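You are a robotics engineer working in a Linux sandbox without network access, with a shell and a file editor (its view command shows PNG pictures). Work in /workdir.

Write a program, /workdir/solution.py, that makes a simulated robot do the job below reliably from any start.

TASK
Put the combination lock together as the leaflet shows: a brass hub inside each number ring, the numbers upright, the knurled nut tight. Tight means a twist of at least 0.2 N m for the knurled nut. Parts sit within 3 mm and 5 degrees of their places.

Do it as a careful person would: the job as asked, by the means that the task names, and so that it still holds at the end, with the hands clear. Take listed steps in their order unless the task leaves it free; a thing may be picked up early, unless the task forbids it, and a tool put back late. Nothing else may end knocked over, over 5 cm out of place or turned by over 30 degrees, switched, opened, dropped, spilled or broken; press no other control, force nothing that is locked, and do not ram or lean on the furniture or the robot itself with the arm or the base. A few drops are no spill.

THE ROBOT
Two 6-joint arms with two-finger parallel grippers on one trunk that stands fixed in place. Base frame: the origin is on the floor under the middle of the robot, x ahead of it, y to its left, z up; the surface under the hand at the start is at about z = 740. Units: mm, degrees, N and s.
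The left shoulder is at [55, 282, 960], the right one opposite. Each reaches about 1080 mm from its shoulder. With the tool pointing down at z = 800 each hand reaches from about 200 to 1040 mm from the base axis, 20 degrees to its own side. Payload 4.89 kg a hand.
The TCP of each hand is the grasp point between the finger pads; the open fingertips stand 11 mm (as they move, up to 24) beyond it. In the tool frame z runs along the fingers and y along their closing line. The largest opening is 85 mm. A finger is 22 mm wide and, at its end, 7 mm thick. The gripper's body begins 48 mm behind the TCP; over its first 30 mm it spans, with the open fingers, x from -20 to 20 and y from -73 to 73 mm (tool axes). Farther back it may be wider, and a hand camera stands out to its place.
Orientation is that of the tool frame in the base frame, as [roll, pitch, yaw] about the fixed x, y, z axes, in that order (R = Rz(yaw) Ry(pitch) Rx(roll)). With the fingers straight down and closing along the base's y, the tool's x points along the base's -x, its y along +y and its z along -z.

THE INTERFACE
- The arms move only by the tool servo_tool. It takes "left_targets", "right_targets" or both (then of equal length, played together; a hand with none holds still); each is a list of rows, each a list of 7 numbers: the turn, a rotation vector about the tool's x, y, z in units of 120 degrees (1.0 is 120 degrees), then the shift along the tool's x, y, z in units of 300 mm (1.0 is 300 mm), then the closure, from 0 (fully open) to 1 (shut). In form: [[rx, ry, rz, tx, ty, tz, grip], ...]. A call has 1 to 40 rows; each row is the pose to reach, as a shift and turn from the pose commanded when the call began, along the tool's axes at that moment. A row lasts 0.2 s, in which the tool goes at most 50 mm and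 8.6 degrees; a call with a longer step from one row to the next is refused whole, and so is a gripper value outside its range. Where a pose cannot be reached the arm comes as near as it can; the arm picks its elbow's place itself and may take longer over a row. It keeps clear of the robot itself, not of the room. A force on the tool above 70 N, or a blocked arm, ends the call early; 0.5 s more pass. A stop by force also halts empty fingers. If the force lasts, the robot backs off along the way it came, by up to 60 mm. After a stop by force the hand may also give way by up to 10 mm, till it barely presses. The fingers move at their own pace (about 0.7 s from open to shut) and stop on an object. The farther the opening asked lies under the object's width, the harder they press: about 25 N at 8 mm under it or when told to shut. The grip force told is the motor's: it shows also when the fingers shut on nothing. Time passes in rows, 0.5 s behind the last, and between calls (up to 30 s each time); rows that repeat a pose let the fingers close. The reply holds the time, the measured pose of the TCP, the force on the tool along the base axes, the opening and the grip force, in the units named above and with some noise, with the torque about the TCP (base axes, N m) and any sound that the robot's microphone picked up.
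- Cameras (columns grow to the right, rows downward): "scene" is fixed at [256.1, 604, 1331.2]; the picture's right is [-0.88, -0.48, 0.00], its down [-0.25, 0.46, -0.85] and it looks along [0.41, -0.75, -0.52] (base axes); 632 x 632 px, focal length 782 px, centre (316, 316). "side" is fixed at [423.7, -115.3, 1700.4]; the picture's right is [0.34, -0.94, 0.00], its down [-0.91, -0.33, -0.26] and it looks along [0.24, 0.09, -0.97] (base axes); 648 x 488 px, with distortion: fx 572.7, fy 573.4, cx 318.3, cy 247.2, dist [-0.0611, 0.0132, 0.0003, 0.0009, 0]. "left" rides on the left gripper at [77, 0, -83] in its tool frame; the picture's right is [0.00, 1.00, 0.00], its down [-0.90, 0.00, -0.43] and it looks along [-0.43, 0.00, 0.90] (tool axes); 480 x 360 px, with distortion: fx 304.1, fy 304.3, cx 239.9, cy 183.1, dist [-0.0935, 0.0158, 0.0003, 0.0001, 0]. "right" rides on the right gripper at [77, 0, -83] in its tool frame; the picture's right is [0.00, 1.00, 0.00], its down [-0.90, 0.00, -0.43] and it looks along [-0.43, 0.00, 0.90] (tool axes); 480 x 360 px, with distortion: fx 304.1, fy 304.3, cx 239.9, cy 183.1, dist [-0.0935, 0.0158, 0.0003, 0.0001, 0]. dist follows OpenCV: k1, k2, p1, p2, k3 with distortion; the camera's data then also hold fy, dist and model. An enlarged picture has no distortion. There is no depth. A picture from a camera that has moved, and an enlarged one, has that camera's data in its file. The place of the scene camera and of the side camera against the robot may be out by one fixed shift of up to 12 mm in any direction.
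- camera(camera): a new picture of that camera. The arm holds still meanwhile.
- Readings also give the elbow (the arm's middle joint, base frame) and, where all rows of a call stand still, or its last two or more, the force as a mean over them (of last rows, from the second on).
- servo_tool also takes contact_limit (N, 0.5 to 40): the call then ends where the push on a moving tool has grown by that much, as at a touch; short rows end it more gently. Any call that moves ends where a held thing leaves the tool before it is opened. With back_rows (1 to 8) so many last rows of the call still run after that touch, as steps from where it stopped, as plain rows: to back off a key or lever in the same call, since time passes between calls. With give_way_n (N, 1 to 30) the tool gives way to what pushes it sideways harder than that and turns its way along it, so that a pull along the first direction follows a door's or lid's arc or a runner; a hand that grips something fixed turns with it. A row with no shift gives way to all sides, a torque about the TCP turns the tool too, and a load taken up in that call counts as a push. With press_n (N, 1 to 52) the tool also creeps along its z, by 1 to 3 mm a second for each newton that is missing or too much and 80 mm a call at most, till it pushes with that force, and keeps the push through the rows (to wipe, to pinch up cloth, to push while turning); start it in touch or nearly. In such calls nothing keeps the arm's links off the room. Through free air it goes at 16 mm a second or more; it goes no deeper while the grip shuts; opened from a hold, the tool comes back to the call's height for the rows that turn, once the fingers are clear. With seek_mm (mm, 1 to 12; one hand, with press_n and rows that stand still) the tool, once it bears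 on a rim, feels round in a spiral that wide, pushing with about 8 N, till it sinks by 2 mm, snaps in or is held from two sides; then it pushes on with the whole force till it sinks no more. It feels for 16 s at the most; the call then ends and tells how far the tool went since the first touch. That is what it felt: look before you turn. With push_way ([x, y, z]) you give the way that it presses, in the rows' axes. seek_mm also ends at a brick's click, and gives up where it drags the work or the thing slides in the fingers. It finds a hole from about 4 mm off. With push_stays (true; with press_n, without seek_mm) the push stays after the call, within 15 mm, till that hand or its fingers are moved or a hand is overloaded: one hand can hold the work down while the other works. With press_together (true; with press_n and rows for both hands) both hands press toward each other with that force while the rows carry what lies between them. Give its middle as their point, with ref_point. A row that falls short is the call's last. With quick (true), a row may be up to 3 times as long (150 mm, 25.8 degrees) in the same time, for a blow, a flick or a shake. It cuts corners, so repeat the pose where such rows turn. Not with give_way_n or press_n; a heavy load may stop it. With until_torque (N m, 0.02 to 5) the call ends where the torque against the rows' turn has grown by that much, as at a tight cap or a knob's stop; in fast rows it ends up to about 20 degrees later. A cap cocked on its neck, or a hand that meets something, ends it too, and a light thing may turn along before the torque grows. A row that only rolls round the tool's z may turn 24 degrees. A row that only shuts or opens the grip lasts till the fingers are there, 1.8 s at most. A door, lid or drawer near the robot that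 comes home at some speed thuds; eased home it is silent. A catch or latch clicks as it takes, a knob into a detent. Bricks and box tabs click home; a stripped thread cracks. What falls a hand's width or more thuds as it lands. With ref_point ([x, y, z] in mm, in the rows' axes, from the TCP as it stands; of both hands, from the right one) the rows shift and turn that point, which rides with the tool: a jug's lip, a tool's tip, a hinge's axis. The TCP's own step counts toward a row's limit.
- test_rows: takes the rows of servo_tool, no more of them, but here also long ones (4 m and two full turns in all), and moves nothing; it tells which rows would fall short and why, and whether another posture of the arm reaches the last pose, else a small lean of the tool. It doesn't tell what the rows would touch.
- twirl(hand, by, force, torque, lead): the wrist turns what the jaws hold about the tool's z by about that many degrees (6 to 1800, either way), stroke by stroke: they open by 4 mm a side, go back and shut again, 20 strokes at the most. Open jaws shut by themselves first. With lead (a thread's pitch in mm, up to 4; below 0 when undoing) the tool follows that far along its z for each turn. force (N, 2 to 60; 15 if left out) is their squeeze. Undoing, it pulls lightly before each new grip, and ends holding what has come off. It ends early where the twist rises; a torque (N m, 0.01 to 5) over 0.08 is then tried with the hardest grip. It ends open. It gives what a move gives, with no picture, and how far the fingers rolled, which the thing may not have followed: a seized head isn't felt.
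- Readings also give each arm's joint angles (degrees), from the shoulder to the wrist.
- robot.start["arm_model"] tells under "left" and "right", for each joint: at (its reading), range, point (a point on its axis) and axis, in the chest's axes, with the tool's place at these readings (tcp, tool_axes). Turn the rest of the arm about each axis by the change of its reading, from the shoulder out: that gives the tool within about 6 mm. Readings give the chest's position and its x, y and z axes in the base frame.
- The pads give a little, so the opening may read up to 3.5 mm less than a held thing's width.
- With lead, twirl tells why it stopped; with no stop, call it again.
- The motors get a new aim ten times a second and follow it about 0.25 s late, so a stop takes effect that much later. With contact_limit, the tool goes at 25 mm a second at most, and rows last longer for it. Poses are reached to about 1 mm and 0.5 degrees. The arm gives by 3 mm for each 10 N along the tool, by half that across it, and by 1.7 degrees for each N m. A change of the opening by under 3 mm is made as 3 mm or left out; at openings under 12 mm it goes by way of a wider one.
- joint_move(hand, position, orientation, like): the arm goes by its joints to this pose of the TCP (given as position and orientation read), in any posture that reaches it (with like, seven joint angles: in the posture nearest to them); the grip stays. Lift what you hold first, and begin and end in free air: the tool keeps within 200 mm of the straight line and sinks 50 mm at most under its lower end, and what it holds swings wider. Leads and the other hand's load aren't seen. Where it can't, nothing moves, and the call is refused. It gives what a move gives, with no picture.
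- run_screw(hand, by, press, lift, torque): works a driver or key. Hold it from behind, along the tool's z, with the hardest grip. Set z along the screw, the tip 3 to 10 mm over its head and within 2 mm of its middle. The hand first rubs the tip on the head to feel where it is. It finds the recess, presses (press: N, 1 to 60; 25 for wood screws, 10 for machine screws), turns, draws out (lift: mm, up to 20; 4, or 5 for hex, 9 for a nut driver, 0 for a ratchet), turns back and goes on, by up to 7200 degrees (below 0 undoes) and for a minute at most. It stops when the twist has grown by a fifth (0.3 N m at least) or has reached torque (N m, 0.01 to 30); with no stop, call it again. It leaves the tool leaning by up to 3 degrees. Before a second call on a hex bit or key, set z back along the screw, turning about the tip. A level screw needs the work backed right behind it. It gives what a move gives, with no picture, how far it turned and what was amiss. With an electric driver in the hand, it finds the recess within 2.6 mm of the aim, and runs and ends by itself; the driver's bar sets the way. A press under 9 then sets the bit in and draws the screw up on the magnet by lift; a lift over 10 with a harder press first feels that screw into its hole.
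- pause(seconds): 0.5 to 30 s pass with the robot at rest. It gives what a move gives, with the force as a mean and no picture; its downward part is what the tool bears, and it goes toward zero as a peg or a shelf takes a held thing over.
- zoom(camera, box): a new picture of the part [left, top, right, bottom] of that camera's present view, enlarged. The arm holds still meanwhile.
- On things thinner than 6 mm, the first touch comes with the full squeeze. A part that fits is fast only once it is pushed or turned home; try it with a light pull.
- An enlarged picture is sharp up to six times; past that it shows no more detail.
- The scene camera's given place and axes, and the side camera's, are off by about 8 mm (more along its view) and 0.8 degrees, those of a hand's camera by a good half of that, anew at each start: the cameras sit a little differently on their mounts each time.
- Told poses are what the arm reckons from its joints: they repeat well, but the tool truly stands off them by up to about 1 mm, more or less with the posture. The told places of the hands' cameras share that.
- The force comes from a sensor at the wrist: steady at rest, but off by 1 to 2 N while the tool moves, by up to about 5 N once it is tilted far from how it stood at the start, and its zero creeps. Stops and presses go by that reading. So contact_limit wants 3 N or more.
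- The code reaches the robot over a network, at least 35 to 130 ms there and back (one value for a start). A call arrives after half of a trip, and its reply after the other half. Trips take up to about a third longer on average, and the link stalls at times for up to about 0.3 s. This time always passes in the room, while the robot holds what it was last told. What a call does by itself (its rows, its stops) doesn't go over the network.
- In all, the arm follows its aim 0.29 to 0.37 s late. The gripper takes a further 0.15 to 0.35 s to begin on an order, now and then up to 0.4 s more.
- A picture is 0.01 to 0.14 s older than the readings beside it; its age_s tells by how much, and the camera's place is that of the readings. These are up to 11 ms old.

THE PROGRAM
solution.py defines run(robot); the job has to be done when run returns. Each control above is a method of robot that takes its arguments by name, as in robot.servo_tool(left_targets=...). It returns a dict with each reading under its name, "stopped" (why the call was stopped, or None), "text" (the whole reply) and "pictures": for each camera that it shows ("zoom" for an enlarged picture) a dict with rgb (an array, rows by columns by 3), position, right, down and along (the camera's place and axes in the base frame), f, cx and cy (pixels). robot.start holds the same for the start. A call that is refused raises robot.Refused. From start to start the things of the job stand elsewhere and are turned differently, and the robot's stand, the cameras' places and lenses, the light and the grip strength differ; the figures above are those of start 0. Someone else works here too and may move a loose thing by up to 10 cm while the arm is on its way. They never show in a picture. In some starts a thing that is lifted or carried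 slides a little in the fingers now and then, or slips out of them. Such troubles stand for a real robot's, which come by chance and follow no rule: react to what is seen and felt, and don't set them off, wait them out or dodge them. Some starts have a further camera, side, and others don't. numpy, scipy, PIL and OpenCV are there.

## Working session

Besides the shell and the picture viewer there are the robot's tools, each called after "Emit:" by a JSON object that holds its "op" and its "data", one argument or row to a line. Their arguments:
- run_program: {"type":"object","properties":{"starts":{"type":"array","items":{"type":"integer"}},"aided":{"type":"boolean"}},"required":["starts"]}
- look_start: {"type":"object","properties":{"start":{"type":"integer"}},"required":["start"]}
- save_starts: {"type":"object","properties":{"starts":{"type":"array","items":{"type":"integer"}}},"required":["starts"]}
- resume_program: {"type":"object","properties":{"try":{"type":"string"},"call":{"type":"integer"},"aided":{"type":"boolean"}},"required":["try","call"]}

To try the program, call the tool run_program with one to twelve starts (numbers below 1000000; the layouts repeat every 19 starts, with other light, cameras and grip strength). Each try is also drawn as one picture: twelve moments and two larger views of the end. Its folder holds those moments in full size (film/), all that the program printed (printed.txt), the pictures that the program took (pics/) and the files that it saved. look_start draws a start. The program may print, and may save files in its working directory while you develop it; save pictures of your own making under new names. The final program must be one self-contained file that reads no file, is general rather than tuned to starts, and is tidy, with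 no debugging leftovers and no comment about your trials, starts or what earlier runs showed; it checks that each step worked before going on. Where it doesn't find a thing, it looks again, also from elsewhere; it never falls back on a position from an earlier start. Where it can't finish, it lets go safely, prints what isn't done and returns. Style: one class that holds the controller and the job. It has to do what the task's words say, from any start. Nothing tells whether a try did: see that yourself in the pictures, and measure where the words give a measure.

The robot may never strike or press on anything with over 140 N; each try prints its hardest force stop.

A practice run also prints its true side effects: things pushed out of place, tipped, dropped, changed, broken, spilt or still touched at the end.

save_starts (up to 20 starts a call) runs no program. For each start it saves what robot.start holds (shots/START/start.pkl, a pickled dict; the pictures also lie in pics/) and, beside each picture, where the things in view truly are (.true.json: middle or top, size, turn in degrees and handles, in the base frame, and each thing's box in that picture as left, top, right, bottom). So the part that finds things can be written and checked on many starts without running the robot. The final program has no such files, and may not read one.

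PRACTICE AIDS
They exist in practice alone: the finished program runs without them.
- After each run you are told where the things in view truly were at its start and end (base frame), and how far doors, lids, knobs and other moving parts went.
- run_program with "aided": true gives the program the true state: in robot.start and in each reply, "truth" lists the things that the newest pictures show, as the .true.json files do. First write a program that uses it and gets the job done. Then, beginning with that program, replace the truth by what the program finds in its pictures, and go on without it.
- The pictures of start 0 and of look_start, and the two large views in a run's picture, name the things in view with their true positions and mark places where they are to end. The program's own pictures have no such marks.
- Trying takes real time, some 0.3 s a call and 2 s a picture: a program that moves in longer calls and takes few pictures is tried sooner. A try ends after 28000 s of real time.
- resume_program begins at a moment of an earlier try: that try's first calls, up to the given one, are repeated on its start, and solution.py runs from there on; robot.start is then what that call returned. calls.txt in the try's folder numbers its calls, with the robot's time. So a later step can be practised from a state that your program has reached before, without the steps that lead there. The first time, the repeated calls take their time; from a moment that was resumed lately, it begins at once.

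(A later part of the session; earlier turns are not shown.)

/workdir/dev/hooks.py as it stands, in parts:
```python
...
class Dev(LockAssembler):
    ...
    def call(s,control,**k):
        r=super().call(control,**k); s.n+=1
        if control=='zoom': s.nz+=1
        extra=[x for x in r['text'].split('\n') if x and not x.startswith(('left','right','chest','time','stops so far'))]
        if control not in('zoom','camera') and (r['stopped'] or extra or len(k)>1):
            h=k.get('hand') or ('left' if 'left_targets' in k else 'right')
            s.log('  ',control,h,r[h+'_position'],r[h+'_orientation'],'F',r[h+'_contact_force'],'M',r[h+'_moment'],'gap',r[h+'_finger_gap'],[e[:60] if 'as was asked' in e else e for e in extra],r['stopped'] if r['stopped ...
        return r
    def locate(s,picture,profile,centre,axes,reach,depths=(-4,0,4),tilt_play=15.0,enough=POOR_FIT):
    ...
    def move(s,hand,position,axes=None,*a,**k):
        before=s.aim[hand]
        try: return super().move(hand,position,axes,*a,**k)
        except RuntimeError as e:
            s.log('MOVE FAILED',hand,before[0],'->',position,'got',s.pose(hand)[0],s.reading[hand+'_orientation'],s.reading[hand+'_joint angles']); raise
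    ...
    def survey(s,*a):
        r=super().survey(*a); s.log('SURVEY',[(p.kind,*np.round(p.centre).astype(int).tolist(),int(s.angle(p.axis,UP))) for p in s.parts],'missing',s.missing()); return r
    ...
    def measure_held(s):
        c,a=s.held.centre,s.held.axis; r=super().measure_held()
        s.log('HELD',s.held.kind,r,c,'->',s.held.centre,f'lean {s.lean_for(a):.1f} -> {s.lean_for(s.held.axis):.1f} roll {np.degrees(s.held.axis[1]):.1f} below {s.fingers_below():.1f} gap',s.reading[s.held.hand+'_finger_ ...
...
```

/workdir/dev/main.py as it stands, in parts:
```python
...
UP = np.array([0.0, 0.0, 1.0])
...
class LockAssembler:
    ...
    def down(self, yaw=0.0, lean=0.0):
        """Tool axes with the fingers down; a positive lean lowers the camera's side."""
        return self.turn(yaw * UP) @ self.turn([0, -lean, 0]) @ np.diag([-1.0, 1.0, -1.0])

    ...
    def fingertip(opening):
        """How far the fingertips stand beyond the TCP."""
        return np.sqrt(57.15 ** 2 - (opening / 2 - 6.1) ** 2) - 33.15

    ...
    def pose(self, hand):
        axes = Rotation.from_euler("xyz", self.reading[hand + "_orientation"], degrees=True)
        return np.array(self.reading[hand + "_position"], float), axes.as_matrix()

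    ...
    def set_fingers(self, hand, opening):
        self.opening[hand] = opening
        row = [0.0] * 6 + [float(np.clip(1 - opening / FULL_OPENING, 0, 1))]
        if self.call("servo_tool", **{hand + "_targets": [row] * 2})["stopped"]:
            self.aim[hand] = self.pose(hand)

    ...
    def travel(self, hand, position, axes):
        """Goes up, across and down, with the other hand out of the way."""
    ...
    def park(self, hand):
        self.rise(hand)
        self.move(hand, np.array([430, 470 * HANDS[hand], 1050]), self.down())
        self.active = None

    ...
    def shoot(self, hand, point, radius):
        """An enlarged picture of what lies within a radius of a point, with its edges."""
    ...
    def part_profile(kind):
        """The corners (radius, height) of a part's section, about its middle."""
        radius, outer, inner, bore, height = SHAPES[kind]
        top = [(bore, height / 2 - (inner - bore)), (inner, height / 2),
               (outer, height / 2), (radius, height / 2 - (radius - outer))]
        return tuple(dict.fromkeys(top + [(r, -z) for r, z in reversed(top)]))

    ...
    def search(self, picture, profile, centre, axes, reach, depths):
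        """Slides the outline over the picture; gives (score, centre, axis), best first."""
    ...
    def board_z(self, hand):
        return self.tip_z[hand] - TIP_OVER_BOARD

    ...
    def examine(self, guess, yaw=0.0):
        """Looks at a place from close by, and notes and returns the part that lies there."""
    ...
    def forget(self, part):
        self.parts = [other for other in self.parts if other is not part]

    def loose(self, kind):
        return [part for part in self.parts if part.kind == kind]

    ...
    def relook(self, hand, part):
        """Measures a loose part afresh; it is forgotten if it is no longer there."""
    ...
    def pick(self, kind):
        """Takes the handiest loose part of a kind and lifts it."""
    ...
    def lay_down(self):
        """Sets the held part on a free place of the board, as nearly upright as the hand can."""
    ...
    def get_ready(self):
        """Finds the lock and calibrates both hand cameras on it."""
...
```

```bash
cd /workdir/runs; cut -c1-150 014_start5/printed.txt | head -40; grep -H "no longer where\|left the tool\|slipped" 00[5-9]_*/log.txt 010_*/log.txt 015_start1[68]/log.txt 2>/dev/null | grep EXC | cut -c1-140 | awk -F: '{c[$1]++; if(c[$1]<=2) print}' | head -40
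```

```text
(9, 0, 10, 0, 0) z 770.8 2.2 774.4 8.9 gap 22.9 1.0 22.3 False
(4.5, 3, 10, 0, 0) z 771.4 1.8 774.8 1.6 gap 22.0 0.1 22.0 False
(4.5, 3, 3, 0, 0) z 771.3 1.8 774.1 1.1 gap 29.6 0.1 29.6 False
(4.5, 10, 10, 0, 0) z 771.4 1.7 771.9 10.8 gap 32.5 23.6 22.9 False
(4.5, 10, 3, 0, 0) z 771.3 2.1 771.8 10.4 gap 32.8 16.9 32.8 True
(4.5, 0, 3, 0.5, 0) z 771.3 2.3 774.0 0.8 gap 30.4 0.0 30.4 False
(4.5, 0, 10, 0.5, 0) z 771.5 1.3 774.5 7.1 gap 23.2 0.2 23.2 False
(4.5, 3, 3, 0, 10) z 772.8 1.6 774.9 3.3 gap 29.6 0.9 29.3 False
(4.5, 20, 3, 0, 0) z 771.5 1.7 771.8 20.5 gap 32.5 16.6 25.5 False
(9, 0, 10, 0, 0) z 770.7 5.3 774.3 13.6 gap 23.2 1.8 22.3 False
(4.5, 3, 10, 0, 0) z 771.3 1.5 774.4 2.9 gap 23.5 0.1 23.5 False
(4.5, 3, 3, 0, 0) z 771.1 1.7 772.5 3.6 gap 30.4 5.6 30.4 True
(4.5, 10, 10, 0, 0) z 771.2 2.1 772.1 9.9 gap 30.4 20.6 30.4 True
(4.5, 10, 3, 0, 0) z 771.2 0.8 772.2 1.8 gap 30.4 14.6 30.4 True
(4.5, 0, 3, 0.5, 0) z 771.4 1.7 772.0 2.0 gap 30.4 1.6 30.4 True
(4.5, 0, 10, 0.5, 0) z 771.2 1.9 772.1 1.2 gap 30.4 20.9 30.4 True
(4.5, 3, 3, 0, 10) z 772.8 2.0 773.6 3.8 gap 30.4 1.9 30.4 True
(4.5, 20, 3, 0, 0) z 771.3 1.1 769.6 17.9 gap 42.9 4.7 29.9 False
(9, 0, 10, 0, 0) z 770.7 4.7 771.9 8.3 gap 30.4 19.6 30.4 True
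(4.5, 3, 10, 0, 0) z 771.3 1.5 772.4 3.6 gap 30.4 16.4 22.9 False
(4.5, 3, 3, 0, 0) z 771.2 0.7 772.1 2.8 gap 30.4 5.4 30.4 True
(4.5, 10, 10, 0, 0) z 771.2 1.0 772.2 9.4 gap 30.4 21.5 30.4 True
(4.5, 10, 3, 0, 0) z 771.3 1.2 772.0 11.4 gap 30.4 25.7 29.3 False
(4.5, 0, 3, 0.5, 0) z 771.4 1.0 772.0 2.9 gap 30.4 2.4 30.4 True
(4.5, 0, 10, 0.5, 0) z 771.3 1.8 772.2 1.5 gap 30.4 19.0 30.4 True
(4.5, 3, 3, 0, 10) z 772.9 1.0 773.6 3.6 gap 30.4 2.3 30.4 True
(4.5, 20, 3, 0, 0) z 771.3 1.2 771.9 22.4 gap 30.4 26.0 29.9 False
(9, 0, 10, 0, 0) z 770.6 5.2 772.0 9.1 gap 30.4 18.8 22.3 False
(4.5, 3, 10, 0, 0) z 771.3 1.1 772.1 3.6 gap 30.4 19.6 30.4 True
(4.5, 3, 3, 0, 0) z 771.5 1.9 772.1 1.8 gap 30.4 2.5 30.4 True
(4.5, 10, 10, 0, 0) z 771.2 1.8 772.0 8.8 gap 30.4 20.5 30.4 True
(4.5, 10, 3, 0, 0) z 771.3 1.9 772.0 11.6 gap 30.4 25.0 29.3 False
(4.5, 0, 3, 0.5, 0) z 771.3 1.4 772.1 3.0 gap 30.4 3.2 30.4 True
(4.5, 0, 10, 0.5, 0) z 771.2 1.3 772.1 0.5 gap 30.4 19.9 30.4 True
(4.5, 3, 3, 0, 10) z 772.9 1.8 773.6 3.7 gap 30.4 13.2 30.4 True
(4.5, 20, 3, 0, 0) z 771.3 1.1 772.1 2.1 gap 30.4 11.2 30.4 True
{(9, 0, 10, 0, 0): np.int64(1), (4.5, 3, 10, 0, 0): np.int64(1), (4.5, 3, 3, 0, 0): np.int64(3), (4.5, 10, 10, 0, 0): np.int64(3), (4.5, 10, 3, 0, 0):
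008_start2/log.txt:[80|138s] EXC RuntimeError('stopped in row 7 (left hand): the held thing left the tool; the commanded pose is now the mea
009_start17/log.txt:[209|321s|331] EXC RuntimeError('the hub is no longer where it was') 
010_start12/log.txt:[386|943s|1522] EXC RuntimeError('the hub is no longer where it was') 
010_start12/log.txt:[551|1318s|1938] EXC RuntimeError('stopped in row 3 (right hand): the held thing left the tool; the commanded pose is no
010_start13/log.txt:[117|219s|342] EXC RuntimeError('the hub is no longer where it was') 
010_start13/log.txt:[437|846s|1184] EXC RuntimeError('stopped in row 3 (left hand): the held thing left the tool; the commanded pose is now 
010_start3/log.txt:[97|161s|225] EXC RuntimeError('the ring is no longer where it was') 
010_start3/log.txt:[585|3225s|7056] EXC RuntimeError('the nut is no longer where it was') 
010_start5/log.txt:[209|360s|480] EXC RuntimeError('the ring is no longer where it was') 
015_start18/log.txt:[161|292s|437] EXC RuntimeError('the hub is no longer where it was') 
```

```bash
cd /workdir; cat > /tmp/exp2.py <<'EOF'
def run(robot):
    global LOG
    LOG=open('log.txt','w'); OUT=open('trials.txt','w')
    s=Dev(robot); s.get_ready(); s.survey('washer'); s.pick('washer'); h=s.held.hand; s.measure_held(); s.lay_down()
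    part=s.loose('washer')[0]; spot=part.centre.copy(); spot[2]=s.board_z(h)+1; s.forget(part)
    rng=np.random.default_rng(int(robot.start['left_position'][0]*10))
    def rows(n,op): return {h+'_targets':[[0.]*6+[1-op/85]]*n}
    W=32.66
    # mode, press, first opening, lean
    recipes=[('back',0,W-10,0),('press',10,W-3,0),('press',10,31.3,0),('press',6,31.3,0),('press',15,31.3,0),('load',9,31.3,0),('press',10,31.3,10),('press',10,31.9,0)]
    t0=time.time()
    for rep in range(8):
        for r in recipes:
            if time.time()-t0>1100: break
            mode,press,first,lean=r
            try:
                yaw=rng.uniform(-45,45); axes=s.down(yaw,lean)
                def where():
                    p=part.centre+axes@[(-6 if lean else 0),0,-s.fingertip(W)]; p[2]=s.board_z(h)+s.fingertip(W)+(0 if not lean else 1.6); return p
                s.opening[h]=W+9
                s.move(h,where()+32*UP,axes); s.relook(h,part)
                s.opening[h]=W+4.5
                s.move(h,where()+6*UP,axes,step=10)
                s.move(h,where()-4*UP,step=2,contact_limit=3)
                z0=s.pose(h)[0][2]
                if mode=='back': s.move(h,s.pose(h)[0]+0.5*UP)
                if mode=='load': s.move(h,s.pose(h)[0]-4*UP,step=1,contact_limit=press)
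                f0=s.reading[h+'_contact_force'][2]
                if mode=='press': s.call('servo_tool',**rows(4,W+4.5),press_n=press); f0=s.reading[h+'_contact_force'][2]
                seen=[]
                for op in (first,first-3.1):
                    s.opening[h]=op
                    if mode=='press': s.call('servo_tool',**rows(5,op),press_n=press); s.aim[h]=s.pose(h)
                    else: s.set_fingers(h,op)
                    seen.append((s.reading[h+'_finger_gap'],s.reading[h+'_grasp_force'],round(s.pose(h)[0][2]-z0,1),s.reading[h+'_contact_force'][2]))
                    if s.reading[h+'_grasp_force']>3 or first<30: break
                s.aim[h]=s.pose(h); base=s.pose(h)[0]; why=''
                try:
                    s.move(h,base+3*UP,step=1); s.move(h,base+60*UP,step=25); s.move(h,spot+55*UP,s.down(0,lean))
                except RuntimeError as e: why=str(e)[:60]
                g2=s.reading[h+'_finger_gap'],s.reading[h+'_grasp_force']
                p,R=s.pose(h); c=p+R@[6 if lean else 0,0,21.5]
                fit=not why and s.locate(s.shoot(h,c,24),s.part_profile('washer'),c,[UP],5)
                ok=bool(fit) and fit.centre[2]>spot[2]+15
                print(r,'|',int(ok),'|',f'yaw {yaw:.0f} f0 {f0}',seen,'after',g2,why,ok and (fit.centre-p)@R,file=OUT,flush=True)
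                if ok:
                    s.move(h,p+spot-fit.centre+0.5*UP,step=6,contact_limit=3); part.centre=spot.copy()
                s.set_fingers(h,W+9); s.move(h,np.append(s.aim[h][0][:2],spot[2]+55))
            except RuntimeError as e:
                print(r,'EXC',e,file=OUT,flush=True); s.set_fingers(h,45); p=s.examine(part.centre)
                if not p: s.survey('washer'); p=s.loose('washer')[0]
                part=p; s.forget(p); s.travel(h,part.centre+55*UP,s.down())
    s.park(h)
EOF
cat dev/main.py dev/hooks.py /tmp/exp2.py > solution.py
```

```text
(no output)
```

Emit:
{"op": "run_program", "data": {
  "starts": [0,1,4,5,7,8]
}}

```text
start 0: the program crashed; ended at 171 s after 92 calls; force stops 0; side effects: none; picture: runs/016_start0/film.png
truly, at the start (base frame, mm): brass hub middle [805.0, -19.0, 745.0], turned -74.0 degrees; number ring middle [645.0, 185.0, 754.0], turned -41.0 degrees; brass hub middle [702.0, -71.0, 754.0], turned -19.0 degrees; number ring middle [685.0, 79.0, 754.0], turned -57.0 degrees; brass hub middle [808.0, 51.0, 745.0], turned -92.0 degrees; number ring middle [794.0, -137.0, 745.0], turned 99.0 degrees; brass hub middle [712.0, -157.0, 754.0], turned -31.0 degrees; number ring middle [782.0, 167.0, 751.0], turned 147.0 degrees; thrust washer middle [570.0, 55.0, 759.0], turned -90.0 degrees; end collar middle [558.0, 151.0, 755.0], turned -2.0 degrees; knurled nut middle [448.0, -92.0, 747.0], turned -149.0 degrees; yellow t-shirt middle [723.0, -471.0, 772.0], its own corners (two of the hem, then the upper outer ends) [[644.0, -475.0, 741.0], [716.0, -467.0, 741.0], [772.0, -569.0, 741.0], [668.0, -394.0, 741.0]], the middle of its top edge [807.0, -493.0, 745.0], 20% lying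 open; lock barrel middle [665.0, -20.0, 808.0], turned -90.0 degrees; lock board middle [650.0, -20.0, 757.0], turned -90.0 degrees; lock leaflet middle [935.0, -48.0, 873.0], turned -90.0 degrees
truly, at the end (base frame, mm): brass hub middle [805.0, -19.0, 745.0], turned -74.0 degrees; number ring middle [645.0, 185.0, 754.0], turned -41.0 degrees; brass hub middle [702.0, -71.0, 754.0], turned -19.0 degrees; number ring middle [685.0, 79.0, 754.0], turned -57.0 degrees; brass hub middle [808.0, 51.0, 745.0], turned -92.0 degrees; number ring middle [794.0, -137.0, 745.0], turned 99.0 degrees; brass hub middle [712.0, -157.0, 754.0], turned -31.0 degrees; number ring middle [782.0, 167.0, 751.0], turned 147.0 degrees; thrust washer middle [580.0, -119.0, 750.0], turned -90.0 degrees; end collar middle [558.0, 151.0, 755.0], turned -2.0 degrees; knurled nut middle [448.0, -92.0, 747.0], turned -149.0 degrees; lock barrel middle [665.0, -20.0, 808.0], turned -90.0 degrees; lock board middle [650.0, -20.0, 757.0], turned -90.0 degrees; lock leaflet middle [935.0, -48.0, 873.0], turned -90.0 degrees; yellow t-shirt middle [723.0, -471.0, 772.0], its own corners (two of the hem, then the upper outer ends) [[644.0, -475.0, 741.0], [716.0, -467.0, 741.0], [772.0, -569.0, 741.0], [668.0, -394.0, 741.0]], the middle of its top edge [807.0, -493.0, 745.0], 20% lying open
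Traceback (most recent call last):
  File "solution.py", line 1237, in run
    s.move(h,where()+32*UP,axes); s.relook(h,part)
    ~~~~~~^^^^^^^^^^^^^^^^^^^^^^
  File "solution.py", line 1183, in move
    try: return super().move(hand,position,axes,*a,**k)
                ~~~~~~~~~~~~^^^^^^^^^^^^^^^^^^^^^^^^^^^
  File "solution.py", line 156, in move
    raise RuntimeError(f"the {hand} arm fell short of its aim")
RuntimeError: the left arm fell short of its aim

During handling of the above exception, another exception occurred:

Traceback (most recent call last):
  File "solution.py", line 1266, in run
    print(r,'EXC',e,file=OUT,flush=True); s.set_fingers(h,45); p=s.examine(part.centre)
                                                                 ~~~~~~~~~^^^^^^^^^^^^^
  File "solution.py", line 608, in examine
    hand = self.view(guess, 170, yaw)
  File "solution.py", line 205, in view
    self.travel(hand, position, axes)
    ~~~~~~~~~~~^^^^^^^^^^^^^^^^^^^^^^
  File "solution.py", line 184, in travel
    self.move(hand, position + lack * UP, axes)
    ~~~~~~~~~^^^^^^^^^^^^^^^^^^^^^^^^^^^^^^^^^^
  File "solution.py", line 1183, in move
    try: return super().move(hand,position,axes,*a,**k)
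                ~~~~~~~~~~~~^^^^^^^^^^^^^^^^^^^^^^^^^^^
  File "solution.py", line 156, in move
    raise RuntimeError(f"the {hand} arm fell short of its aim")
RuntimeError: the right arm fell short of its aim

start 1: the program crashed; ended at 142 s after 81 calls; force stops 0; side effects: none; picture: runs/016_start1/film.png
truly, at the start (base frame, mm): brass hub middle [684.0, 125.0, 754.0], turned -60.0 degrees; number ring middle [568.0, -93.0, 754.0], turned 1.0 degrees; brass hub middle [659.0, -85.0, 754.0], turned 55.0 degrees; number ring middle [749.0, 133.0, 745.0], turned -61.0 degrees; brass hub middle [747.0, 71.0, 745.0], turned -61.0 degrees; number ring middle [646.0, 67.0, 754.0], turned 10.0 degrees; brass hub middle [680.0, 1.0, 754.0], turned -136.0 degrees; number ring middle [737.0, -26.0, 750.0], turned -141.0 degrees; thrust washer middle [520.0, 55.0, 759.0], turned -90.0 degrees; end collar middle [526.0, 206.0, 755.0], turned 147.0 degrees; knurled nut middle [544.0, -164.0, 756.0], turned -45.0 degrees; lock barrel middle [615.0, -20.0, 808.0], turned -90.0 degrees; lock board middle [600.0, -20.0, 757.0], turned -90.0 degrees; yellow t-shirt middle [673.0, -471.0, 772.0], its own corners (two of the hem, then the upper outer ends) [[594.0, -475.0, 741.0], [666.0, -467.0, 741.0], [722.0, -569.0, 741.0], [618.0, -394.0, 741.0]], the middle of its top edge [757.0, -493.0, 745.0], 20% lying open; lock leaflet middle [884.0, -20.0, 873.0], turned -90.0 degrees
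truly, at the end (base frame, mm): brass hub middle [684.0, 125.0, 754.0], turned -60.0 degrees; number ring middle [568.0, -93.0, 754.0], turned 1.0 degrees; brass hub middle [659.0, -85.0, 754.0], turned 55.0 degrees; number ring middle [749.0, 133.0, 745.0], turned -61.0 degrees; brass hub middle [747.0, 71.0, 745.0], turned -61.0 degrees; number ring middle [646.0, 67.0, 754.0], turned 10.0 degrees; brass hub middle [680.0, 1.0, 754.0], turned -136.0 degrees; number ring middle [737.0, -26.0, 750.0], turned -141.0 degrees; thrust washer middle [521.0, 19.0, 750.0], turned 94.0 degrees; end collar middle [526.0, 206.0, 755.0], turned 147.0 degrees; knurled nut middle [544.0, -164.0, 756.0], turned -45.0 degrees; lock barrel middle [615.0, -20.0, 808.0], turned -90.0 degrees; lock board middle [600.0, -20.0, 757.0], turned -90.0 degrees; yellow t-shirt middle [673.0, -471.0, 772.0], its own corners (two of the hem, then the upper outer ends) [[594.0, -475.0, 741.0], [666.0, -467.0, 741.0], [722.0, -569.0, 741.0], [618.0, -394.0, 741.0]], the middle of its top edge [757.0, -493.0, 745.0], 20% lying open; lock leaflet middle [884.0, -20.0, 873.0], turned -90.0 degrees; new gear middle [540.0, -750.0, 767.0], turned -90.0 degrees
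Traceback (most recent call last):
  File "solution.py", line 1220, in run
    s=Dev(robot); s.get_ready(); s.survey('washer'); s.pick('washer'); h=s.held.hand; s.measure_held(); s.lay_down()
                                                     ~~~~~~^^^^^^^^^^
  File "solution.py", line 860, in pick
    self.rise(hand)
    ~~~~~~~~~^^^^^^
  File "solution.py", line 172, in rise
    self.move(hand, position + lack * UP, step=25)
    ~~~~~~~~~^^^^^^^^^^^^^^^^^^^^^^^^^^^^^^^^^^^^^
  File "solution.py", line 1183, in move
    try: return super().move(hand,position,axes,*a,**k)
                ~~~~~~~~~~~~^^^^^^^^^^^^^^^^^^^^^^^^^^^
  File "solution.py", line 153, in move
    raise RuntimeError(stopped)
RuntimeError: stopped in row 6 (left hand): the held thing left the tool; the commanded pose is now the measured one

start 4: the program ran to its end; ended at 1273 s after 835 calls; force stops 0; side effects: none; picture: runs/016_start4/film.png
truly, at the start (base frame, mm): brass hub middle [722.0, 196.0, 754.0], turned 143.0 degrees; number ring middle [799.0, 7.0, 754.0], turned 2.0 degrees; brass hub middle [730.0, -34.0, 754.0], turned 96.0 degrees; number ring middle [843.0, 109.0, 745.0], turned -73.0 degrees; brass hub middle [854.0, 316.0, 745.0], turned 13.0 degrees; number ring middle [804.0, 173.0, 754.0], turned 20.0 degrees; brass hub middle [756.0, 64.0, 754.0], turned 84.0 degrees; number ring middle [679.0, 355.0, 754.0], turned 144.0 degrees; thrust washer middle [620.0, 205.0, 759.0], turned -90.0 degrees; end collar middle [616.0, -118.0, 755.0], turned 78.0 degrees; knurled nut middle [515.0, 285.0, 747.0], turned 123.0 degrees; lock barrel middle [715.0, 130.0, 808.0], turned -90.0 degrees; lock board middle [700.0, 130.0, 757.0], turned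 -90.0 degrees
truly, at the end (base frame, mm): brass hub middle [722.0, 196.0, 754.0], turned 143.0 degrees; number ring middle [799.0, 7.0, 754.0], turned 2.0 degrees; brass hub middle [730.0, -34.0, 754.0], turned 96.0 degrees; number ring middle [843.0, 109.0, 745.0], turned -73.0 degrees; brass hub middle [854.0, 316.0, 745.0], turned 13.0 degrees; number ring middle [804.0, 173.0, 754.0], turned 20.0 degrees; brass hub middle [756.0, 64.0, 754.0], turned 84.0 degrees; number ring middle [679.0, 355.0, 754.0], turned 144.0 degrees; thrust washer middle [632.0, 272.0, 750.0], turned -59.0 degrees; end collar middle [616.0, -118.0, 755.0], turned 78.0 degrees; knurled nut middle [515.0, 285.0, 747.0], turned 123.0 degrees; new gear middle [640.0, -600.0, 767.0], turned -90.0 degrees

start 5: the program ran to its end; ended at 1276 s after 836 calls; force stops 0; side effects: none; picture: runs/016_start5/film.png
truly, at the start (base frame, mm): brass hub middle [647.0, 37.0, 754.0], turned 29.0 degrees; number ring middle [705.0, -77.0, 754.0], turned -177.0 degrees; brass hub middle [782.0, -145.0, 745.0], turned -97.0 degrees; number ring middle [746.0, 38.0, 754.0], turned 171.0 degrees; brass hub middle [695.0, 85.0, 754.0], turned 106.0 degrees; number ring middle [625.0, -123.0, 754.0], turned -161.0 degrees; brass hub middle [714.0, -148.0, 754.0], turned -80.0 degrees; number ring middle [695.0, 174.0, 754.0], turned 83.0 degrees; thrust washer middle [570.0, 55.0, 759.0], turned -90.0 degrees; end collar middle [487.0, -84.0, 746.0], turned 103.0 degrees; knurled nut middle [490.0, 135.0, 747.0], turned -101.0 degrees; lock barrel middle [665.0, -20.0, 808.0], turned -90.0 degrees; yellow t-shirt middle [723.0, -471.0, 772.0], its own corners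 (two of the hem, then the upper outer ends) [[644.0, -475.0, 741.0], [716.0, -467.0, 741.0], [772.0, -569.0, 741.0], [668.0, -394.0, 741.0]], the middle of its top edge [807.0, -493.0, 745.0], 20% lying open; lock board middle [650.0, -20.0, 757.0], turned -90.0 degrees
truly, at the end (base frame, mm): brass hub middle [647.0, 37.0, 754.0], turned 29.0 degrees; number ring middle [705.0, -77.0, 754.0], turned -177.0 degrees; brass hub middle [782.0, -145.0, 745.0], turned -97.0 degrees; number ring middle [746.0, 38.0, 754.0], turned 171.0 degrees; brass hub middle [695.0, 85.0, 754.0], turned 106.0 degrees; number ring middle [625.0, -123.0, 754.0], turned -161.0 degrees; brass hub middle [714.0, -148.0, 754.0], turned -80.0 degrees; number ring middle [695.0, 174.0, 754.0], turned 83.0 degrees; thrust washer middle [580.0, 119.0, 750.0], turned -23.0 degrees; end collar middle [487.0, -84.0, 746.0], turned 103.0 degrees; knurled nut middle [490.0, 135.0, 747.0], turned -101.0 degrees; yellow t-shirt middle [723.0, -471.0, 772.0], its own corners (two of the hem, then the upper outer ends) [[644.0, -475.0, 741.0], [716.0, -467.0, 741.0], [772.0, -569.0, 741.0], [668.0, -394.0, 741.0]], the middle of its top edge [807.0, -493.0, 745.0], 20% lying open; new gear middle [590.0, -750.0, 767.0], turned -90.0 degrees

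start 7: the program ran to its end; ended at 1208 s after 785 calls; force stops 0; side effects: none; picture: runs/016_start7/film.png
truly, at the start (base frame, mm): brass hub middle [900.0, -6.0, 745.0], turned 9.0 degrees; number ring middle [737.0, 129.0, 754.0], turned 87.0 degrees; brass hub middle [879.0, -81.0, 750.0], turned 38.0 degrees; number ring middle [822.0, 137.0, 754.0], turned -100.0 degrees; brass hub middle [823.0, 71.0, 754.0], turned 18.0 degrees; number ring middle [790.0, -33.0, 754.0], turned -57.0 degrees; brass hub middle [867.0, -152.0, 754.0], turned 30.0 degrees; number ring middle [711.0, 226.0, 754.0], turned 133.0 degrees; thrust washer middle [670.0, 105.0, 759.0], turned -90.0 degrees; end collar middle [565.0, -152.0, 746.0], turned 102.0 degrees; knurled nut middle [527.0, -52.0, 747.0], turned -46.0 degrees; lock barrel middle [765.0, 30.0, 808.0], turned -90.0 degrees; lock board middle [750.0, 30.0, 757.0], turned -90.0 degrees
truly, at the end (base frame, mm): brass hub middle [900.0, -6.0, 745.0], turned 9.0 degrees; number ring middle [737.0, 129.0, 754.0], turned 87.0 degrees; brass hub middle [879.0, -81.0, 750.0], turned 37.0 degrees; number ring middle [822.0, 137.0, 754.0], turned -100.0 degrees; brass hub middle [823.0, 71.0, 754.0], turned 18.0 degrees; number ring middle [790.0, -33.0, 754.0], turned -57.0 degrees; brass hub middle [867.0, -152.0, 754.0], turned 30.0 degrees; number ring middle [711.0, 226.0, 754.0], turned 133.0 degrees; thrust washer middle [789.0, 205.0, 750.0], turned -70.0 degrees; end collar middle [565.0, -152.0, 746.0], turned 102.0 degrees; knurled nut middle [527.0, -52.0, 747.0], turned -46.0 degrees

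start 8: the program ran to its end; ended at 1208 s after 827 calls; force stops 0; side effects: none; picture: runs/016_start8/film.png
truly, at the start (base frame, mm): brass hub middle [723.0, 97.0, 754.0], turned 118.0 degrees; number ring middle [778.0, 199.0, 751.0], turned -22.0 degrees; brass hub middle [803.0, -136.0, 745.0], turned 157.0 degrees; number ring middle [680.0, -55.0, 754.0], turned 88.0 degrees; brass hub middle [702.0, 195.0, 754.0], turned 131.0 degrees; number ring middle [761.0, -43.0, 754.0], turned 49.0 degrees; brass hub middle [639.0, -122.0, 754.0], turned -34.0 degrees; number ring middle [613.0, 205.0, 754.0], turned -149.0 degrees; thrust washer middle [570.0, 105.0, 759.0], turned -90.0 degrees; end collar middle [458.0, 50.0, 746.0], turned -55.0 degrees; knurled nut middle [562.0, -224.0, 756.0], turned -164.0 degrees; yellow t-shirt middle [723.0, -420.0, 772.0], its own corners (two of the hem, then the upper outer ends) [[644.0, -425.0, 741.0], [716.0, -416.0, 741.0], [772.0, -519.0, 741.0], [668.0, -344.0, 741.0]], the middle of its top edge [807.0, -443.0, 745.0], 20% lying open; lock barrel middle [665.0, 30.0, 808.0], turned -90.0 degrees; lock board middle [650.0, 30.0, 757.0], turned -90.0 degrees
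truly, at the end (base frame, mm): brass hub middle [723.0, 97.0, 754.0], turned 118.0 degrees; number ring middle [778.0, 199.0, 752.0], turned -22.0 degrees; brass hub middle [803.0, -136.0, 745.0], turned 157.0 degrees; number ring middle [680.0, -55.0, 754.0], turned 88.0 degrees; brass hub middle [702.0, 195.0, 754.0], turned 131.0 degrees; number ring middle [761.0, -43.0, 754.0], turned 49.0 degrees; brass hub middle [639.0, -122.0, 754.0], turned -34.0 degrees; number ring middle [613.0, 205.0, 754.0], turned -149.0 degrees; thrust washer middle [658.0, 126.0, 750.0], turned -73.0 degrees; end collar middle [458.0, 50.0, 746.0], turned -55.0 degrees; knurled nut middle [562.0, -224.0, 756.0], turned -164.0 degrees; new gear middle [590.0, -700.0, 767.0], turned -90.0 degrees; yellow t-shirt middle [723.0, -420.0, 772.0], its own corners (two of the hem, then the upper outer ends) [[644.0, -425.0, 741.0], [716.0, -416.0, 741.0], [772.0, -519.0, 741.0], [668.0, -344.0, 741.0]], the middle of its top edge [807.0, -443.0, 745.0], 20% lying open
```

```bash
cd /workdir/runs; cat 016_start*/trials.txt | grep -v EXC | awk -F'|' '{n[$1]++; k[$1]+=$2} END{for(r in n) print r,k[r],"/",n[r]}' | sort; grep -c EXC 016_start*/trials.txt; cat 016_start4/trials.txt | cut -c1-200 | sed 's/np.float64//g' | head -40; tail -22 016_start0/log.txt | cut -c1-220;  tail -5 016_start1/log.txt | cut -c1-220
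```

```text
('back', 0, 22.659999999999997, 0)  0 / 32
('load', 9, 31.3, 0)  5 / 31
('press', 10, 29.659999999999997, 0)  5 / 32
('press', 10, 31.3, 0)  9 / 31
('press', 10, 31.3, 10)  7 / 31
('press', 10, 31.9, 0)  2 / 32
('press', 15, 31.3, 0)  0 / 32
('press', 6, 31.3, 0)  8 / 32
016_start0/trials.txt:1
016_start1/trials.txt:0
016_start4/trials.txt:2
016_start5/trials.txt:0
016_start7/trials.txt:2
016_start8/trials.txt:1
('back', 0, 22.659999999999997, 0) | 0 | yaw 1 f0 0.1 [(20.7, 1.8, (3.0), 6.9)] after (22.8, 0.0)  False
('press', 10, 29.659999999999997, 0) | 0 | yaw 38 f0 11.0 [(32.0, 16.5, (0.6), 9.6)] after (29.6, 0.0) stopped in row 4 (left hand): the held thing left the tool;  False
('press', 10, 31.3, 0) | 0 | yaw -33 f0 10.0 [(32.3, 8.2, (0.5), 9.9)] after (31.3, 0.1)  False
('press', 6, 31.3, 0) | 0 | yaw -38 f0 7.2 [(33.7, 1.2, (0.4), 13.8), (26.5, 0.0, (3.4), -0.3)] after (28.6, 0.1)  False
('press', 15, 31.3, 0) | 0 | yaw -14 f0 16.4 [(32.0, 14.2, (0.6), 14.2)] after (31.3, 0.0) stopped in row 2 (left hand): the held thing left the tool;  False
('load', 9, 31.3, 0) | 1 | yaw -16 f0 1.4 [(31.6, 0.0, (0.6), 1.6), (30.3, 17.5, (0.7), 2.4)] after (30.3, 17.4)  [ 0.25  0.17 21.03]
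('press', 10, 31.3, 10) | 0 | yaw 31 f0 9.6 [(30.9, 5.9, (0.3), 9.3)] after (32.3, 0.0)  False
('press', 10, 31.9, 0) | 0 | yaw 18 f0 9.7 [(32.3, 22.0, (0.5), 9.7)] after (32.6, 1.7) stopped in row 4 (left hand): the held thing left the tool;  False
('back', 0, 22.659999999999997, 0) | 0 | yaw -15 f0 0.5 [(22.4, 0.2, (3.4), 0.8)] after (22.4, 0.1)  False
('press', 10, 29.659999999999997, 0) | 0 | yaw -6 f0 9.9 [(30.3, 12.7, (0.6), 1.1)] after (29.6, 0.0)  False
('press', 10, 31.3, 0) EXC the washer is no longer where it was
('press', 6, 31.3, 0) | 0 | yaw 31 f0 5.4 [(30.3, 6.5, (0.9), 1.3)] after (31.3, 0.1)  False
('press', 15, 31.3, 0) | 0 | yaw 44 f0 16.5 [(32.3, 0.1, (0.3), 0.6), (32.0, 18.1, (0.4), 14.4)] after (27.9, 0.1) stopped in row 3 (left hand): the held thing left the tool;  Fals
('load', 9, 31.3, 0) | 0 | yaw 10 f0 1.3 [(31.6, 0.0, (2.5), 2.3), (28.9, 0.8, (2.7), 3.2)] after (28.6, 0.1)  False
('press', 10, 31.3, 10) | 0 | yaw 25 f0 8.0 [(29.2, 3.4, (1.4), 3.6)] after (32.3, 0.0)  False
('press', 10, 31.9, 0) | 0 | yaw 9 f0 10.4 [(32.6, 2.4, (0.5), 0.8), (32.6, 17.0, (0.5), 9.9)] after (28.6, 0.1) stopped in row 3 (left hand): the held thing left the tool;  False
('back', 0, 22.659999999999997, 0) | 0 | yaw -29 f0 0.4 [(22.8, 1.3, (2.9), 7.3)] after (22.4, 0.1)  False
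('press', 10, 29.659999999999997, 0) | 1 | yaw -19 f0 9.9 [(30.3, 1.0, (0.7), 9.9)] after (30.3, 1.3)  [ 0.41  0.23 21.48]
('press', 10, 31.3, 0) | 0 | yaw 21 f0 10.1 [(32.6, 3.2, (0.5), 9.5)] after (31.3, 0.1)  False
('press', 6, 31.3, 0) | 0 | yaw -17 f0 5.5 [(32.6, 1.6, (0.5), 0.2), (32.3, 15.9, (0.5), 6.8)] after (28.9, 0.2) stopped in row 4 (left hand): the held thing left the tool;  False
('press', 15, 31.3, 0) | 0 | yaw -28 f0 17.4 [(32.3, 22.2, (0.6), 14.0)] after (31.6, 0.0) stopped in row 3 (left hand): the held thing left the tool;  False
('load', 9, 31.3, 0) | 0 | yaw 28 f0 0.6 [(31.3, 0.0, (1.8), 1.8), (28.6, 0.5, (2.6), 3.2)] after (28.6, 0.1)  False
('press', 10, 31.3, 10) | 0 | yaw 9 f0 8.2 [(30.3, 6.6, (0.6), 10.0)] after (31.6, 0.1) stopped in row 3 (left hand): the held thing left the tool;  False
('press', 10, 31.9, 0) | 0 | yaw 3 f0 10.1 [(30.3, 4.8, (0.7), 10.0)] after (33.3, 0.1)  False
('back', 0, 22.659999999999997, 0) | 0 | yaw -1 f0 0.8 [(22.8, 0.1, (3.0), 6.4)] after (22.8, 0.1)  False
('press', 10, 29.659999999999997, 0) | 0 | yaw -17 f0 10.0 [(32.3, 17.0, (0.5), 9.7)] after (29.6, 0.1) stopped in row 5 (left hand): the held thing left the tool;  False
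('press', 10, 31.3, 0) | 0 | yaw -22 f0 10.1 [(32.6, 22.5, (0.5), 7.9)] after (31.6, 0.0) stopped in row 5 (left hand): the held thing left the tool;  False
('press', 6, 31.3, 0) | 0 | yaw 20 f0 5.5 [(31.3, 0.1, (2.6), 1.7), (28.9, 1.4, (2.8), 5.1)] after (28.6, 0.0)  False
('press', 15, 31.3, 0) | 0 | yaw -41 f0 14.6 [(30.3, 5.9, (0.4), 19.0)] after (30.3, 5.9) the left arm fell short of its aim False
('load', 9, 31.3, 0) | 1 | yaw -40 f0 1.8 [(31.3, 0.1, (0.5), 2.3), (30.3, 17.6, (0.5), 4.0)] after (30.3, 17.0)  [ 0.53  0.06 21.27]
('press', 10, 31.3, 10) | 0 | yaw 16 f0 11.1 [(30.3, 5.3, (0.9), 10.2)] after (31.6, 0.1) stopped in row 3 (left hand): the held thing left the tool;  False
('press', 10, 31.9, 0) | 0 | yaw -13 f0 10.3 [(32.3, 9.1, (0.9), 10.0)] after (31.6, 0.0)  False
('back', 0, 22.659999999999997, 0) | 0 | yaw 23 f0 0.9 [(22.4, 0.0, (3.3), 6.4)] after (22.4, 0.0)  False
('press', 10, 29.659999999999997, 0) | 1 | yaw 34 f0 10.2 [(30.3, 0.3, (0.7), 1.2)] after (30.3, 0.4)  [ 0.25 -0.26 21.38]
('press', 10, 31.3, 0) | 1 | yaw -1 f0 10.1 [(30.3, 5.5, (0.5), 9.6)] after (30.3, 4.8)  [ 1.27  0.48 20.84]
('press', 6, 31.3, 0) | 0 | yaw -37 f0 5.5 [(31.6, 6.9, (0.8), 5.1)] after (31.6, 0.0)  False
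('press', 15, 31.3, 0) | 0 | yaw -29 f0 17.4 [(32.0, 21.5, (0.8), 16.9)] after (25.8, 0.9) stopped in row 5 (left hand): the held thing left the tool;  False
('load', 9, 31.3, 0) | 1 | yaw 15 f0 1.9 [(31.6, 0.5, (0.5), 2.2), (30.3, 17.7, (0.7), 3.2)] after (30.3, 17.6)  [ 0.1   0.13 21.33]
('load', 9, 31.3, 0) EXC stopped in row 7 (left hand): the held thing left the tool; the commanded pose is now the measured one
('press', 10, 31.3, 10) | 0 | yaw 9 f0 9.8 [(31.6, 0.3, (0.9), 1.0), (29.6, 0.1, (2.1), 2.5)] after (29.2, 0.0)  False
[56|93s|98] ID identify collar z28 [557.7  150.04 755.19] d [ 0.05 -1.28  4.18] tilt [-0.23 -0.08] score 1.02 1 0s left
[57|93s|100] ID identify washer z29 [569.18  54.22 760.43] d [ 2.05 -0.17  9.43] tilt [-0.22  0.07] score 0.76 1 0s left
[58|93s|108] ID none identify z30 [548.54  58.46 751.  ]
[59|93s|119] ID none identify z31 [600.27  44.5  751.  ]
[63|109s|131] ID identify nut z33 [446.06 -90.99 749.98] d [ 0.82  0.29 -1.02] tilt [-0.12 -0.76] score 0.54 1 0s right
[64|109s|145] ID none identify z34 [ 645.2 -369.8  751. ]
[66|120s|153] ID examine nut z35 [445.84 -90.69 748.88] d [-0.21  0.3  -1.09] tilt [-0.2  -0.26] score 0.50 1 0s right
[69|127s|159] ID identify ring z37 [ 792.36 -135.67  745.89] d [ 1.24  2.64 -5.11] tilt [-0.04 -0.27] score 0.87 1 0s right
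[70|127s|160] ID identify hub z38 [ 709.96 -155.56  757.08] d [-0.5  -0.19  6.08] tilt [ 0.06 -0.14] score 0.64 1 0s right
[71|127s|162] ID identify hub z39 [700.49 -69.86 755.92] d [-1.21 -0.87  4.92] tilt [-0.07  0.03] score 0.78 1 0s right
[71|127s|162] SURVEY [('ring', 685, 78, 755, 0), ('ring', 645, 184, 755, 0), ('ring', 781, 165, 751, 19), ('hub', 804, -20, 746, 0), ('hub', 807, 50, 746, 0), ('collar', 558, 150, 755, 0), ('washer', 569, 54, 760, 0), ('
[71|127s|162] plan washer [569.18  54.22 760.43] left cost 0.0 yaw -0 lean -0 in hand [ 0.    0.   19.08] 0.1s
[75|138s|170] locate relook washer z40 [569.74  53.58 758.87] d [ 0.56 -0.64 -1.57] tilt [-0.24  0.08] score 0.77 8 0.2s 
[75|138s|170] plan washer [569.74  53.58 758.87] left cost 0.0 yaw -0 lean -0 in hand [ 0.    0.   19.08] 0.1s
[77|142s|172]    servo_tool left [570.3, 53.6, 778.2] [-180.0, 0.1, -179.9] F [-0.7, 0.0, 0.1] M [0.03, -0.12, 0.03] gap 41.3 [] None
[80|146s|176] locate measure_held washer z41 [568.07  52.57 899.14] d [-0.96 -1.13  1.17] tilt [0.81 0.16] score 0.66 5 0.2s 
[80|146s|176] HELD washer True [ 0.6  -0.   19.33] -> [ 1.56  0.   18.16] lean -0.1 -> 0.9 roll 0.2 below 4.1 gap 32.8
[83|153s|184]    servo_tool left [579.7, -118.9, 771.7] [180.0, 0.8, -179.9] F [0.0, -0.3, 0.3] M [0.05, 0.0, 0.03] gap 32.8 ['stopped in row 14 (left hand): the force on the tool changed'] 
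[84|154s|185] RELEASE washer over seat [-70.2  -99.64 -50.59] F [-0.1, -0.2, 0.4]
[89|165s|192] ID examine washer z42 [ 578.17 -118.09  750.39] d [-0.42  1.17 -4.72] tilt [-0.13  0.21] score 0.79 1 0s right
[90|169s|195] MOVE FAILED left [ 430.43  469.93 1049.97] -> [ 578.17 -118.09  804.19] got [556.3 -35.2 838.6] [-175.0, 0.3, -155.4] [30.1, 33.2, 0.0, 95.2, 132.7, 87.4, 54.8]
[92|171s|196] MOVE FAILED right [ 578.59 -119.2   925.01] -> [ 578.17 -118.09  920.39] got [ 582.2 -126.8  920.6] [179.6, -0.5, 178.4] [16.2, 20.0, 0.0, 100.0, 119.7, 89.5, 17.8]
[77|135s|158] locate relook washer z40 [518.97  55.3  759.69] d [ 0.4  -0.02 -1.03] tilt [-0.17  0.76] score 0.76 8 0.2s 
[77|135s|158] plan washer [518.97  55.3  759.69] left cost 0.0 yaw -0 lean -0 in hand [ 0.    0.   19.08] 0.1s
[79|138s|160]    servo_tool left [519.1, 55.8, 779.3] [-179.9, 0.2, -180.0] F [-1.1, 0.6, 0.6] M [-0.08, -0.16, 0.01] gap 42.0 [] None
[81|142s|162]    servo_tool left [519.3, 55.3, 912.5] [-179.9, 0.3, -180.0] F [-0.2, -0.4, -1.8] M [0.06, -0.02, -0.01] gap 23.2 ['stopped in row 6 (left hand): the held thing left the tool; the commanded pose is now the
[81|142s|162] MOVE FAILED left [519.    55.43 778.9 ] -> [519.    55.43 918.03] got [519.3  55.3 912.5] [-179.9, 0.3, -180.0] [25.2, 18.9, 0.0, 103.2, 122.4, 90.0, 25.3]
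```

```bash
cd /workdir/runs; cat > /tmp/an.py <<'EOF'
import glob,re,collections,numpy as np
st=collections.defaultdict(collections.Counter)
for f in glob.glob('016_start*/trials.txt'):
    for l in open(f):
        if 'EXC' in l: continue
        r,ok,rest=l.split('|'); rest=rest.replace('np.float64','')
        seen=eval(re.search(r'\[\(.*\)\]',rest).group(0))
        g,gf,dz,fz=seen[-1]
        cls='over' if dz>1.5 else 'flat' if 29.8<g<30.7 else 'vert' if g>30.7 else 'other'
        st[r][cls+ok.strip()]+=1
        if ok.strip()=='1' and cls!='flat' or (cls=='flat' and ok.strip()=='0' and len(seen)==2): print(l.strip().replace('np.float64','')[:190])
for r in sorted(st): print(r,sorted(st[r].items()))
EOF
python /tmp/an.py; ls 016_start4 | grep relook_washer | head -3
```

```text
('press', 10, 31.3, 0) | 1 | yaw -3 f0 9.4 [(32.8, 3.5, (0.5), 9.4)] after (32.8, 3.0)  [ 0.74 -0.03 21.23]
('press', 15, 31.3, 0) | 0 | yaw -4 f0 14.0 [(31.7, 1.2, (0.5), 16.1), (30.4, 15.4, (0.6), 13.7)] after (30.4, 14.4) the left arm fell short of its aim False
('press', 10, 31.9, 0) | 0 | yaw 43 f0 9.4 [(32.3, 0.6, (0.3), 10.7), (30.4, 14.5, (0.6), 10.3)] after (34.3, 1.9) stopped in row 3 (left hand): the held thing left the tool;  False
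('press', 10, 31.3, 0) | 1 | yaw -20 f0 10.3 [(32.6, 22.3, (0.7), 10.0)] after (32.6, 21.7)  [-0.16  0.51 21.34]
('press', 6, 31.3, 0) | 1 | yaw -0 f0 4.9 [(32.6, 2.3, (0.5), 7.4), (32.6, 16.7, (0.5), 5.0)] after (32.6, 17.0)  [ 0.19  0.08 21.13]
('press', 10, 31.9, 0) | 0 | yaw -38 f0 10.2 [(32.6, 0.6, (0.3), 9.5), (30.3, 17.9, (0.8), 10.0)] after (28.9, 0.2) stopped in row 4 (left hand): the held thing left the tool;  False
('press', 10, 31.3, 0) | 1 | yaw 21 f0 10.1 [(32.8, 27.9, (0.5), 10.1)] after (32.8, 26.5)  [ 0.25 -0.09 20.44]
('press', 10, 31.3, 0) | 0 | yaw 41 f0 10.1 [(31.3, 0.2, (0.7), 1.7), (30.4, 15.9, (0.8), 10.2)] after (28.1, 0.1) stopped in row 4 (left hand): the held thing left the tool;  False
('press', 6, 31.3, 0) | 0 | yaw -4 f0 6.2 [(33.1, 0.2, (0.4), 1.2), (30.4, 17.9, (0.6), 5.4)] after (24.1, 0.2) stopped in row 2 (left hand): the held thing left the tool;  False
('press', 15, 31.3, 0) | 0 | yaw 40 f0 15.2 [(30.7, 1.9, (0.7), 15.2), (30.4, 17.0, (0.8), 15.4)] after (28.7, 0.2) stopped in row 3 (left hand): the held thing left the tool;  False
('press', 10, 29.659999999999997, 0) | 1 | yaw -33 f0 9.9 [(32.8, 18.4, (0.5), 9.9)] after (32.8, 17.6)  [ 0.15 -0.27 20.81]
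('press', 6, 31.3, 0) | 0 | yaw 20 f0 5.7 [(31.3, 0.0, (0.5), 6.3), (30.4, 15.9, (0.7), 5.9)] after (24.1, 0.0) stopped in row 4 (left hand): the held thing left the tool;  False
('press', 10, 29.659999999999997, 0) | 1 | yaw -22 f0 10.2 [(32.8, 18.8, (0.5), 9.6)] after (32.8, 18.0)  [ 0.69 -0.16 20.86]
('press', 10, 31.3, 10) | 0 | yaw 22 f0 8.9 [(32.5, 1.9, (0.4), 11.3), (30.4, 18.0, (0.7), 9.3)] after (28.1, 0.0) stopped in row 4 (left hand): the held thing left the tool;  False
('load', 9, 31.3, 0) | 0 | yaw 21 f0 8.0 [(31.9, 0.1, (0.4), 8.4), (30.4, 18.9, (0.5), 9.9)] after (27.9, 0.1) stopped in row 4 (left hand): the held thing left the tool;  False
('press', 15, 31.3, 0) | 0 | yaw -10 f0 14.0 [(30.4, 0.1, (0.7), 1.1), (30.4, 18.0, (0.7), 14.1)] after (20.5, 0.1) stopped in row 4 (left hand): the held thing left the tool;  False
('press', 10, 31.9, 0) | 0 | yaw 9 f0 10.2 [(32.5, 0.5, (0.4), 10.0), (30.4, 19.3, (0.8), 9.8)] after (30.4, 18.8) the left arm fell short of its aim False
('load', 9, 31.3, 0) | 0 | yaw 13 f0 8.2 [(31.3, 0.1, (0.5), 8.5), (30.4, 19.7, (0.7), 10.0)] after (30.4, 19.5) the left arm fell short of its aim False
('load', 9, 31.3, 0) | 0 | yaw -37 f0 7.5 [(30.4, 0.0, (0.7), 1.2), (30.4, 17.8, (1.0), 0.3)] after (28.5, 0.2) stopped in row 2 (left hand): the held thing left the tool;  False
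('press', 10, 31.9, 0) | 0 | yaw 42 f0 10.4 [(31.9, 0.2, (0.2), 10.4), (30.4, 19.2, (0.5), 10.4)] after (29.1, 0.0) stopped in row 5 (left hand): the held thing left the tool;  False
('back', 0, 22.659999999999997, 0)  [('flat0', 1), ('over0', 31)]
('load', 9, 31.3, 0)  [('flat0', 3), ('flat1', 5), ('other0', 1), ('over0', 17), ('vert0', 5)]
('press', 10, 29.659999999999997, 0)  [('flat0', 7), ('flat1', 3), ('over0', 1), ('vert0', 19), ('vert1', 2)]
('press', 10, 31.3, 0)  [('flat0', 1), ('flat1', 6), ('over0', 1), ('vert0', 20), ('vert1', 3)]
('press', 10, 31.3, 10)  [('flat0', 8), ('flat1', 7), ('other0', 2), ('over0', 12), ('vert0', 2)]
('press', 10, 31.9, 0)  [('flat0', 7), ('flat1', 2), ('vert0', 23)]
('press', 15, 31.3, 0)  [('flat0', 7), ('over0', 2), ('vert0', 23)]
('press', 6, 31.3, 0)  [('flat0', 6), ('flat1', 7), ('over0', 10), ('vert0', 8), ('vert1', 1)]
o039_relook_washer_8_0.81.jpg
o042_relook_washer_8_0.82.jpg
o044_relook_washer_8_0.62.jpg
```

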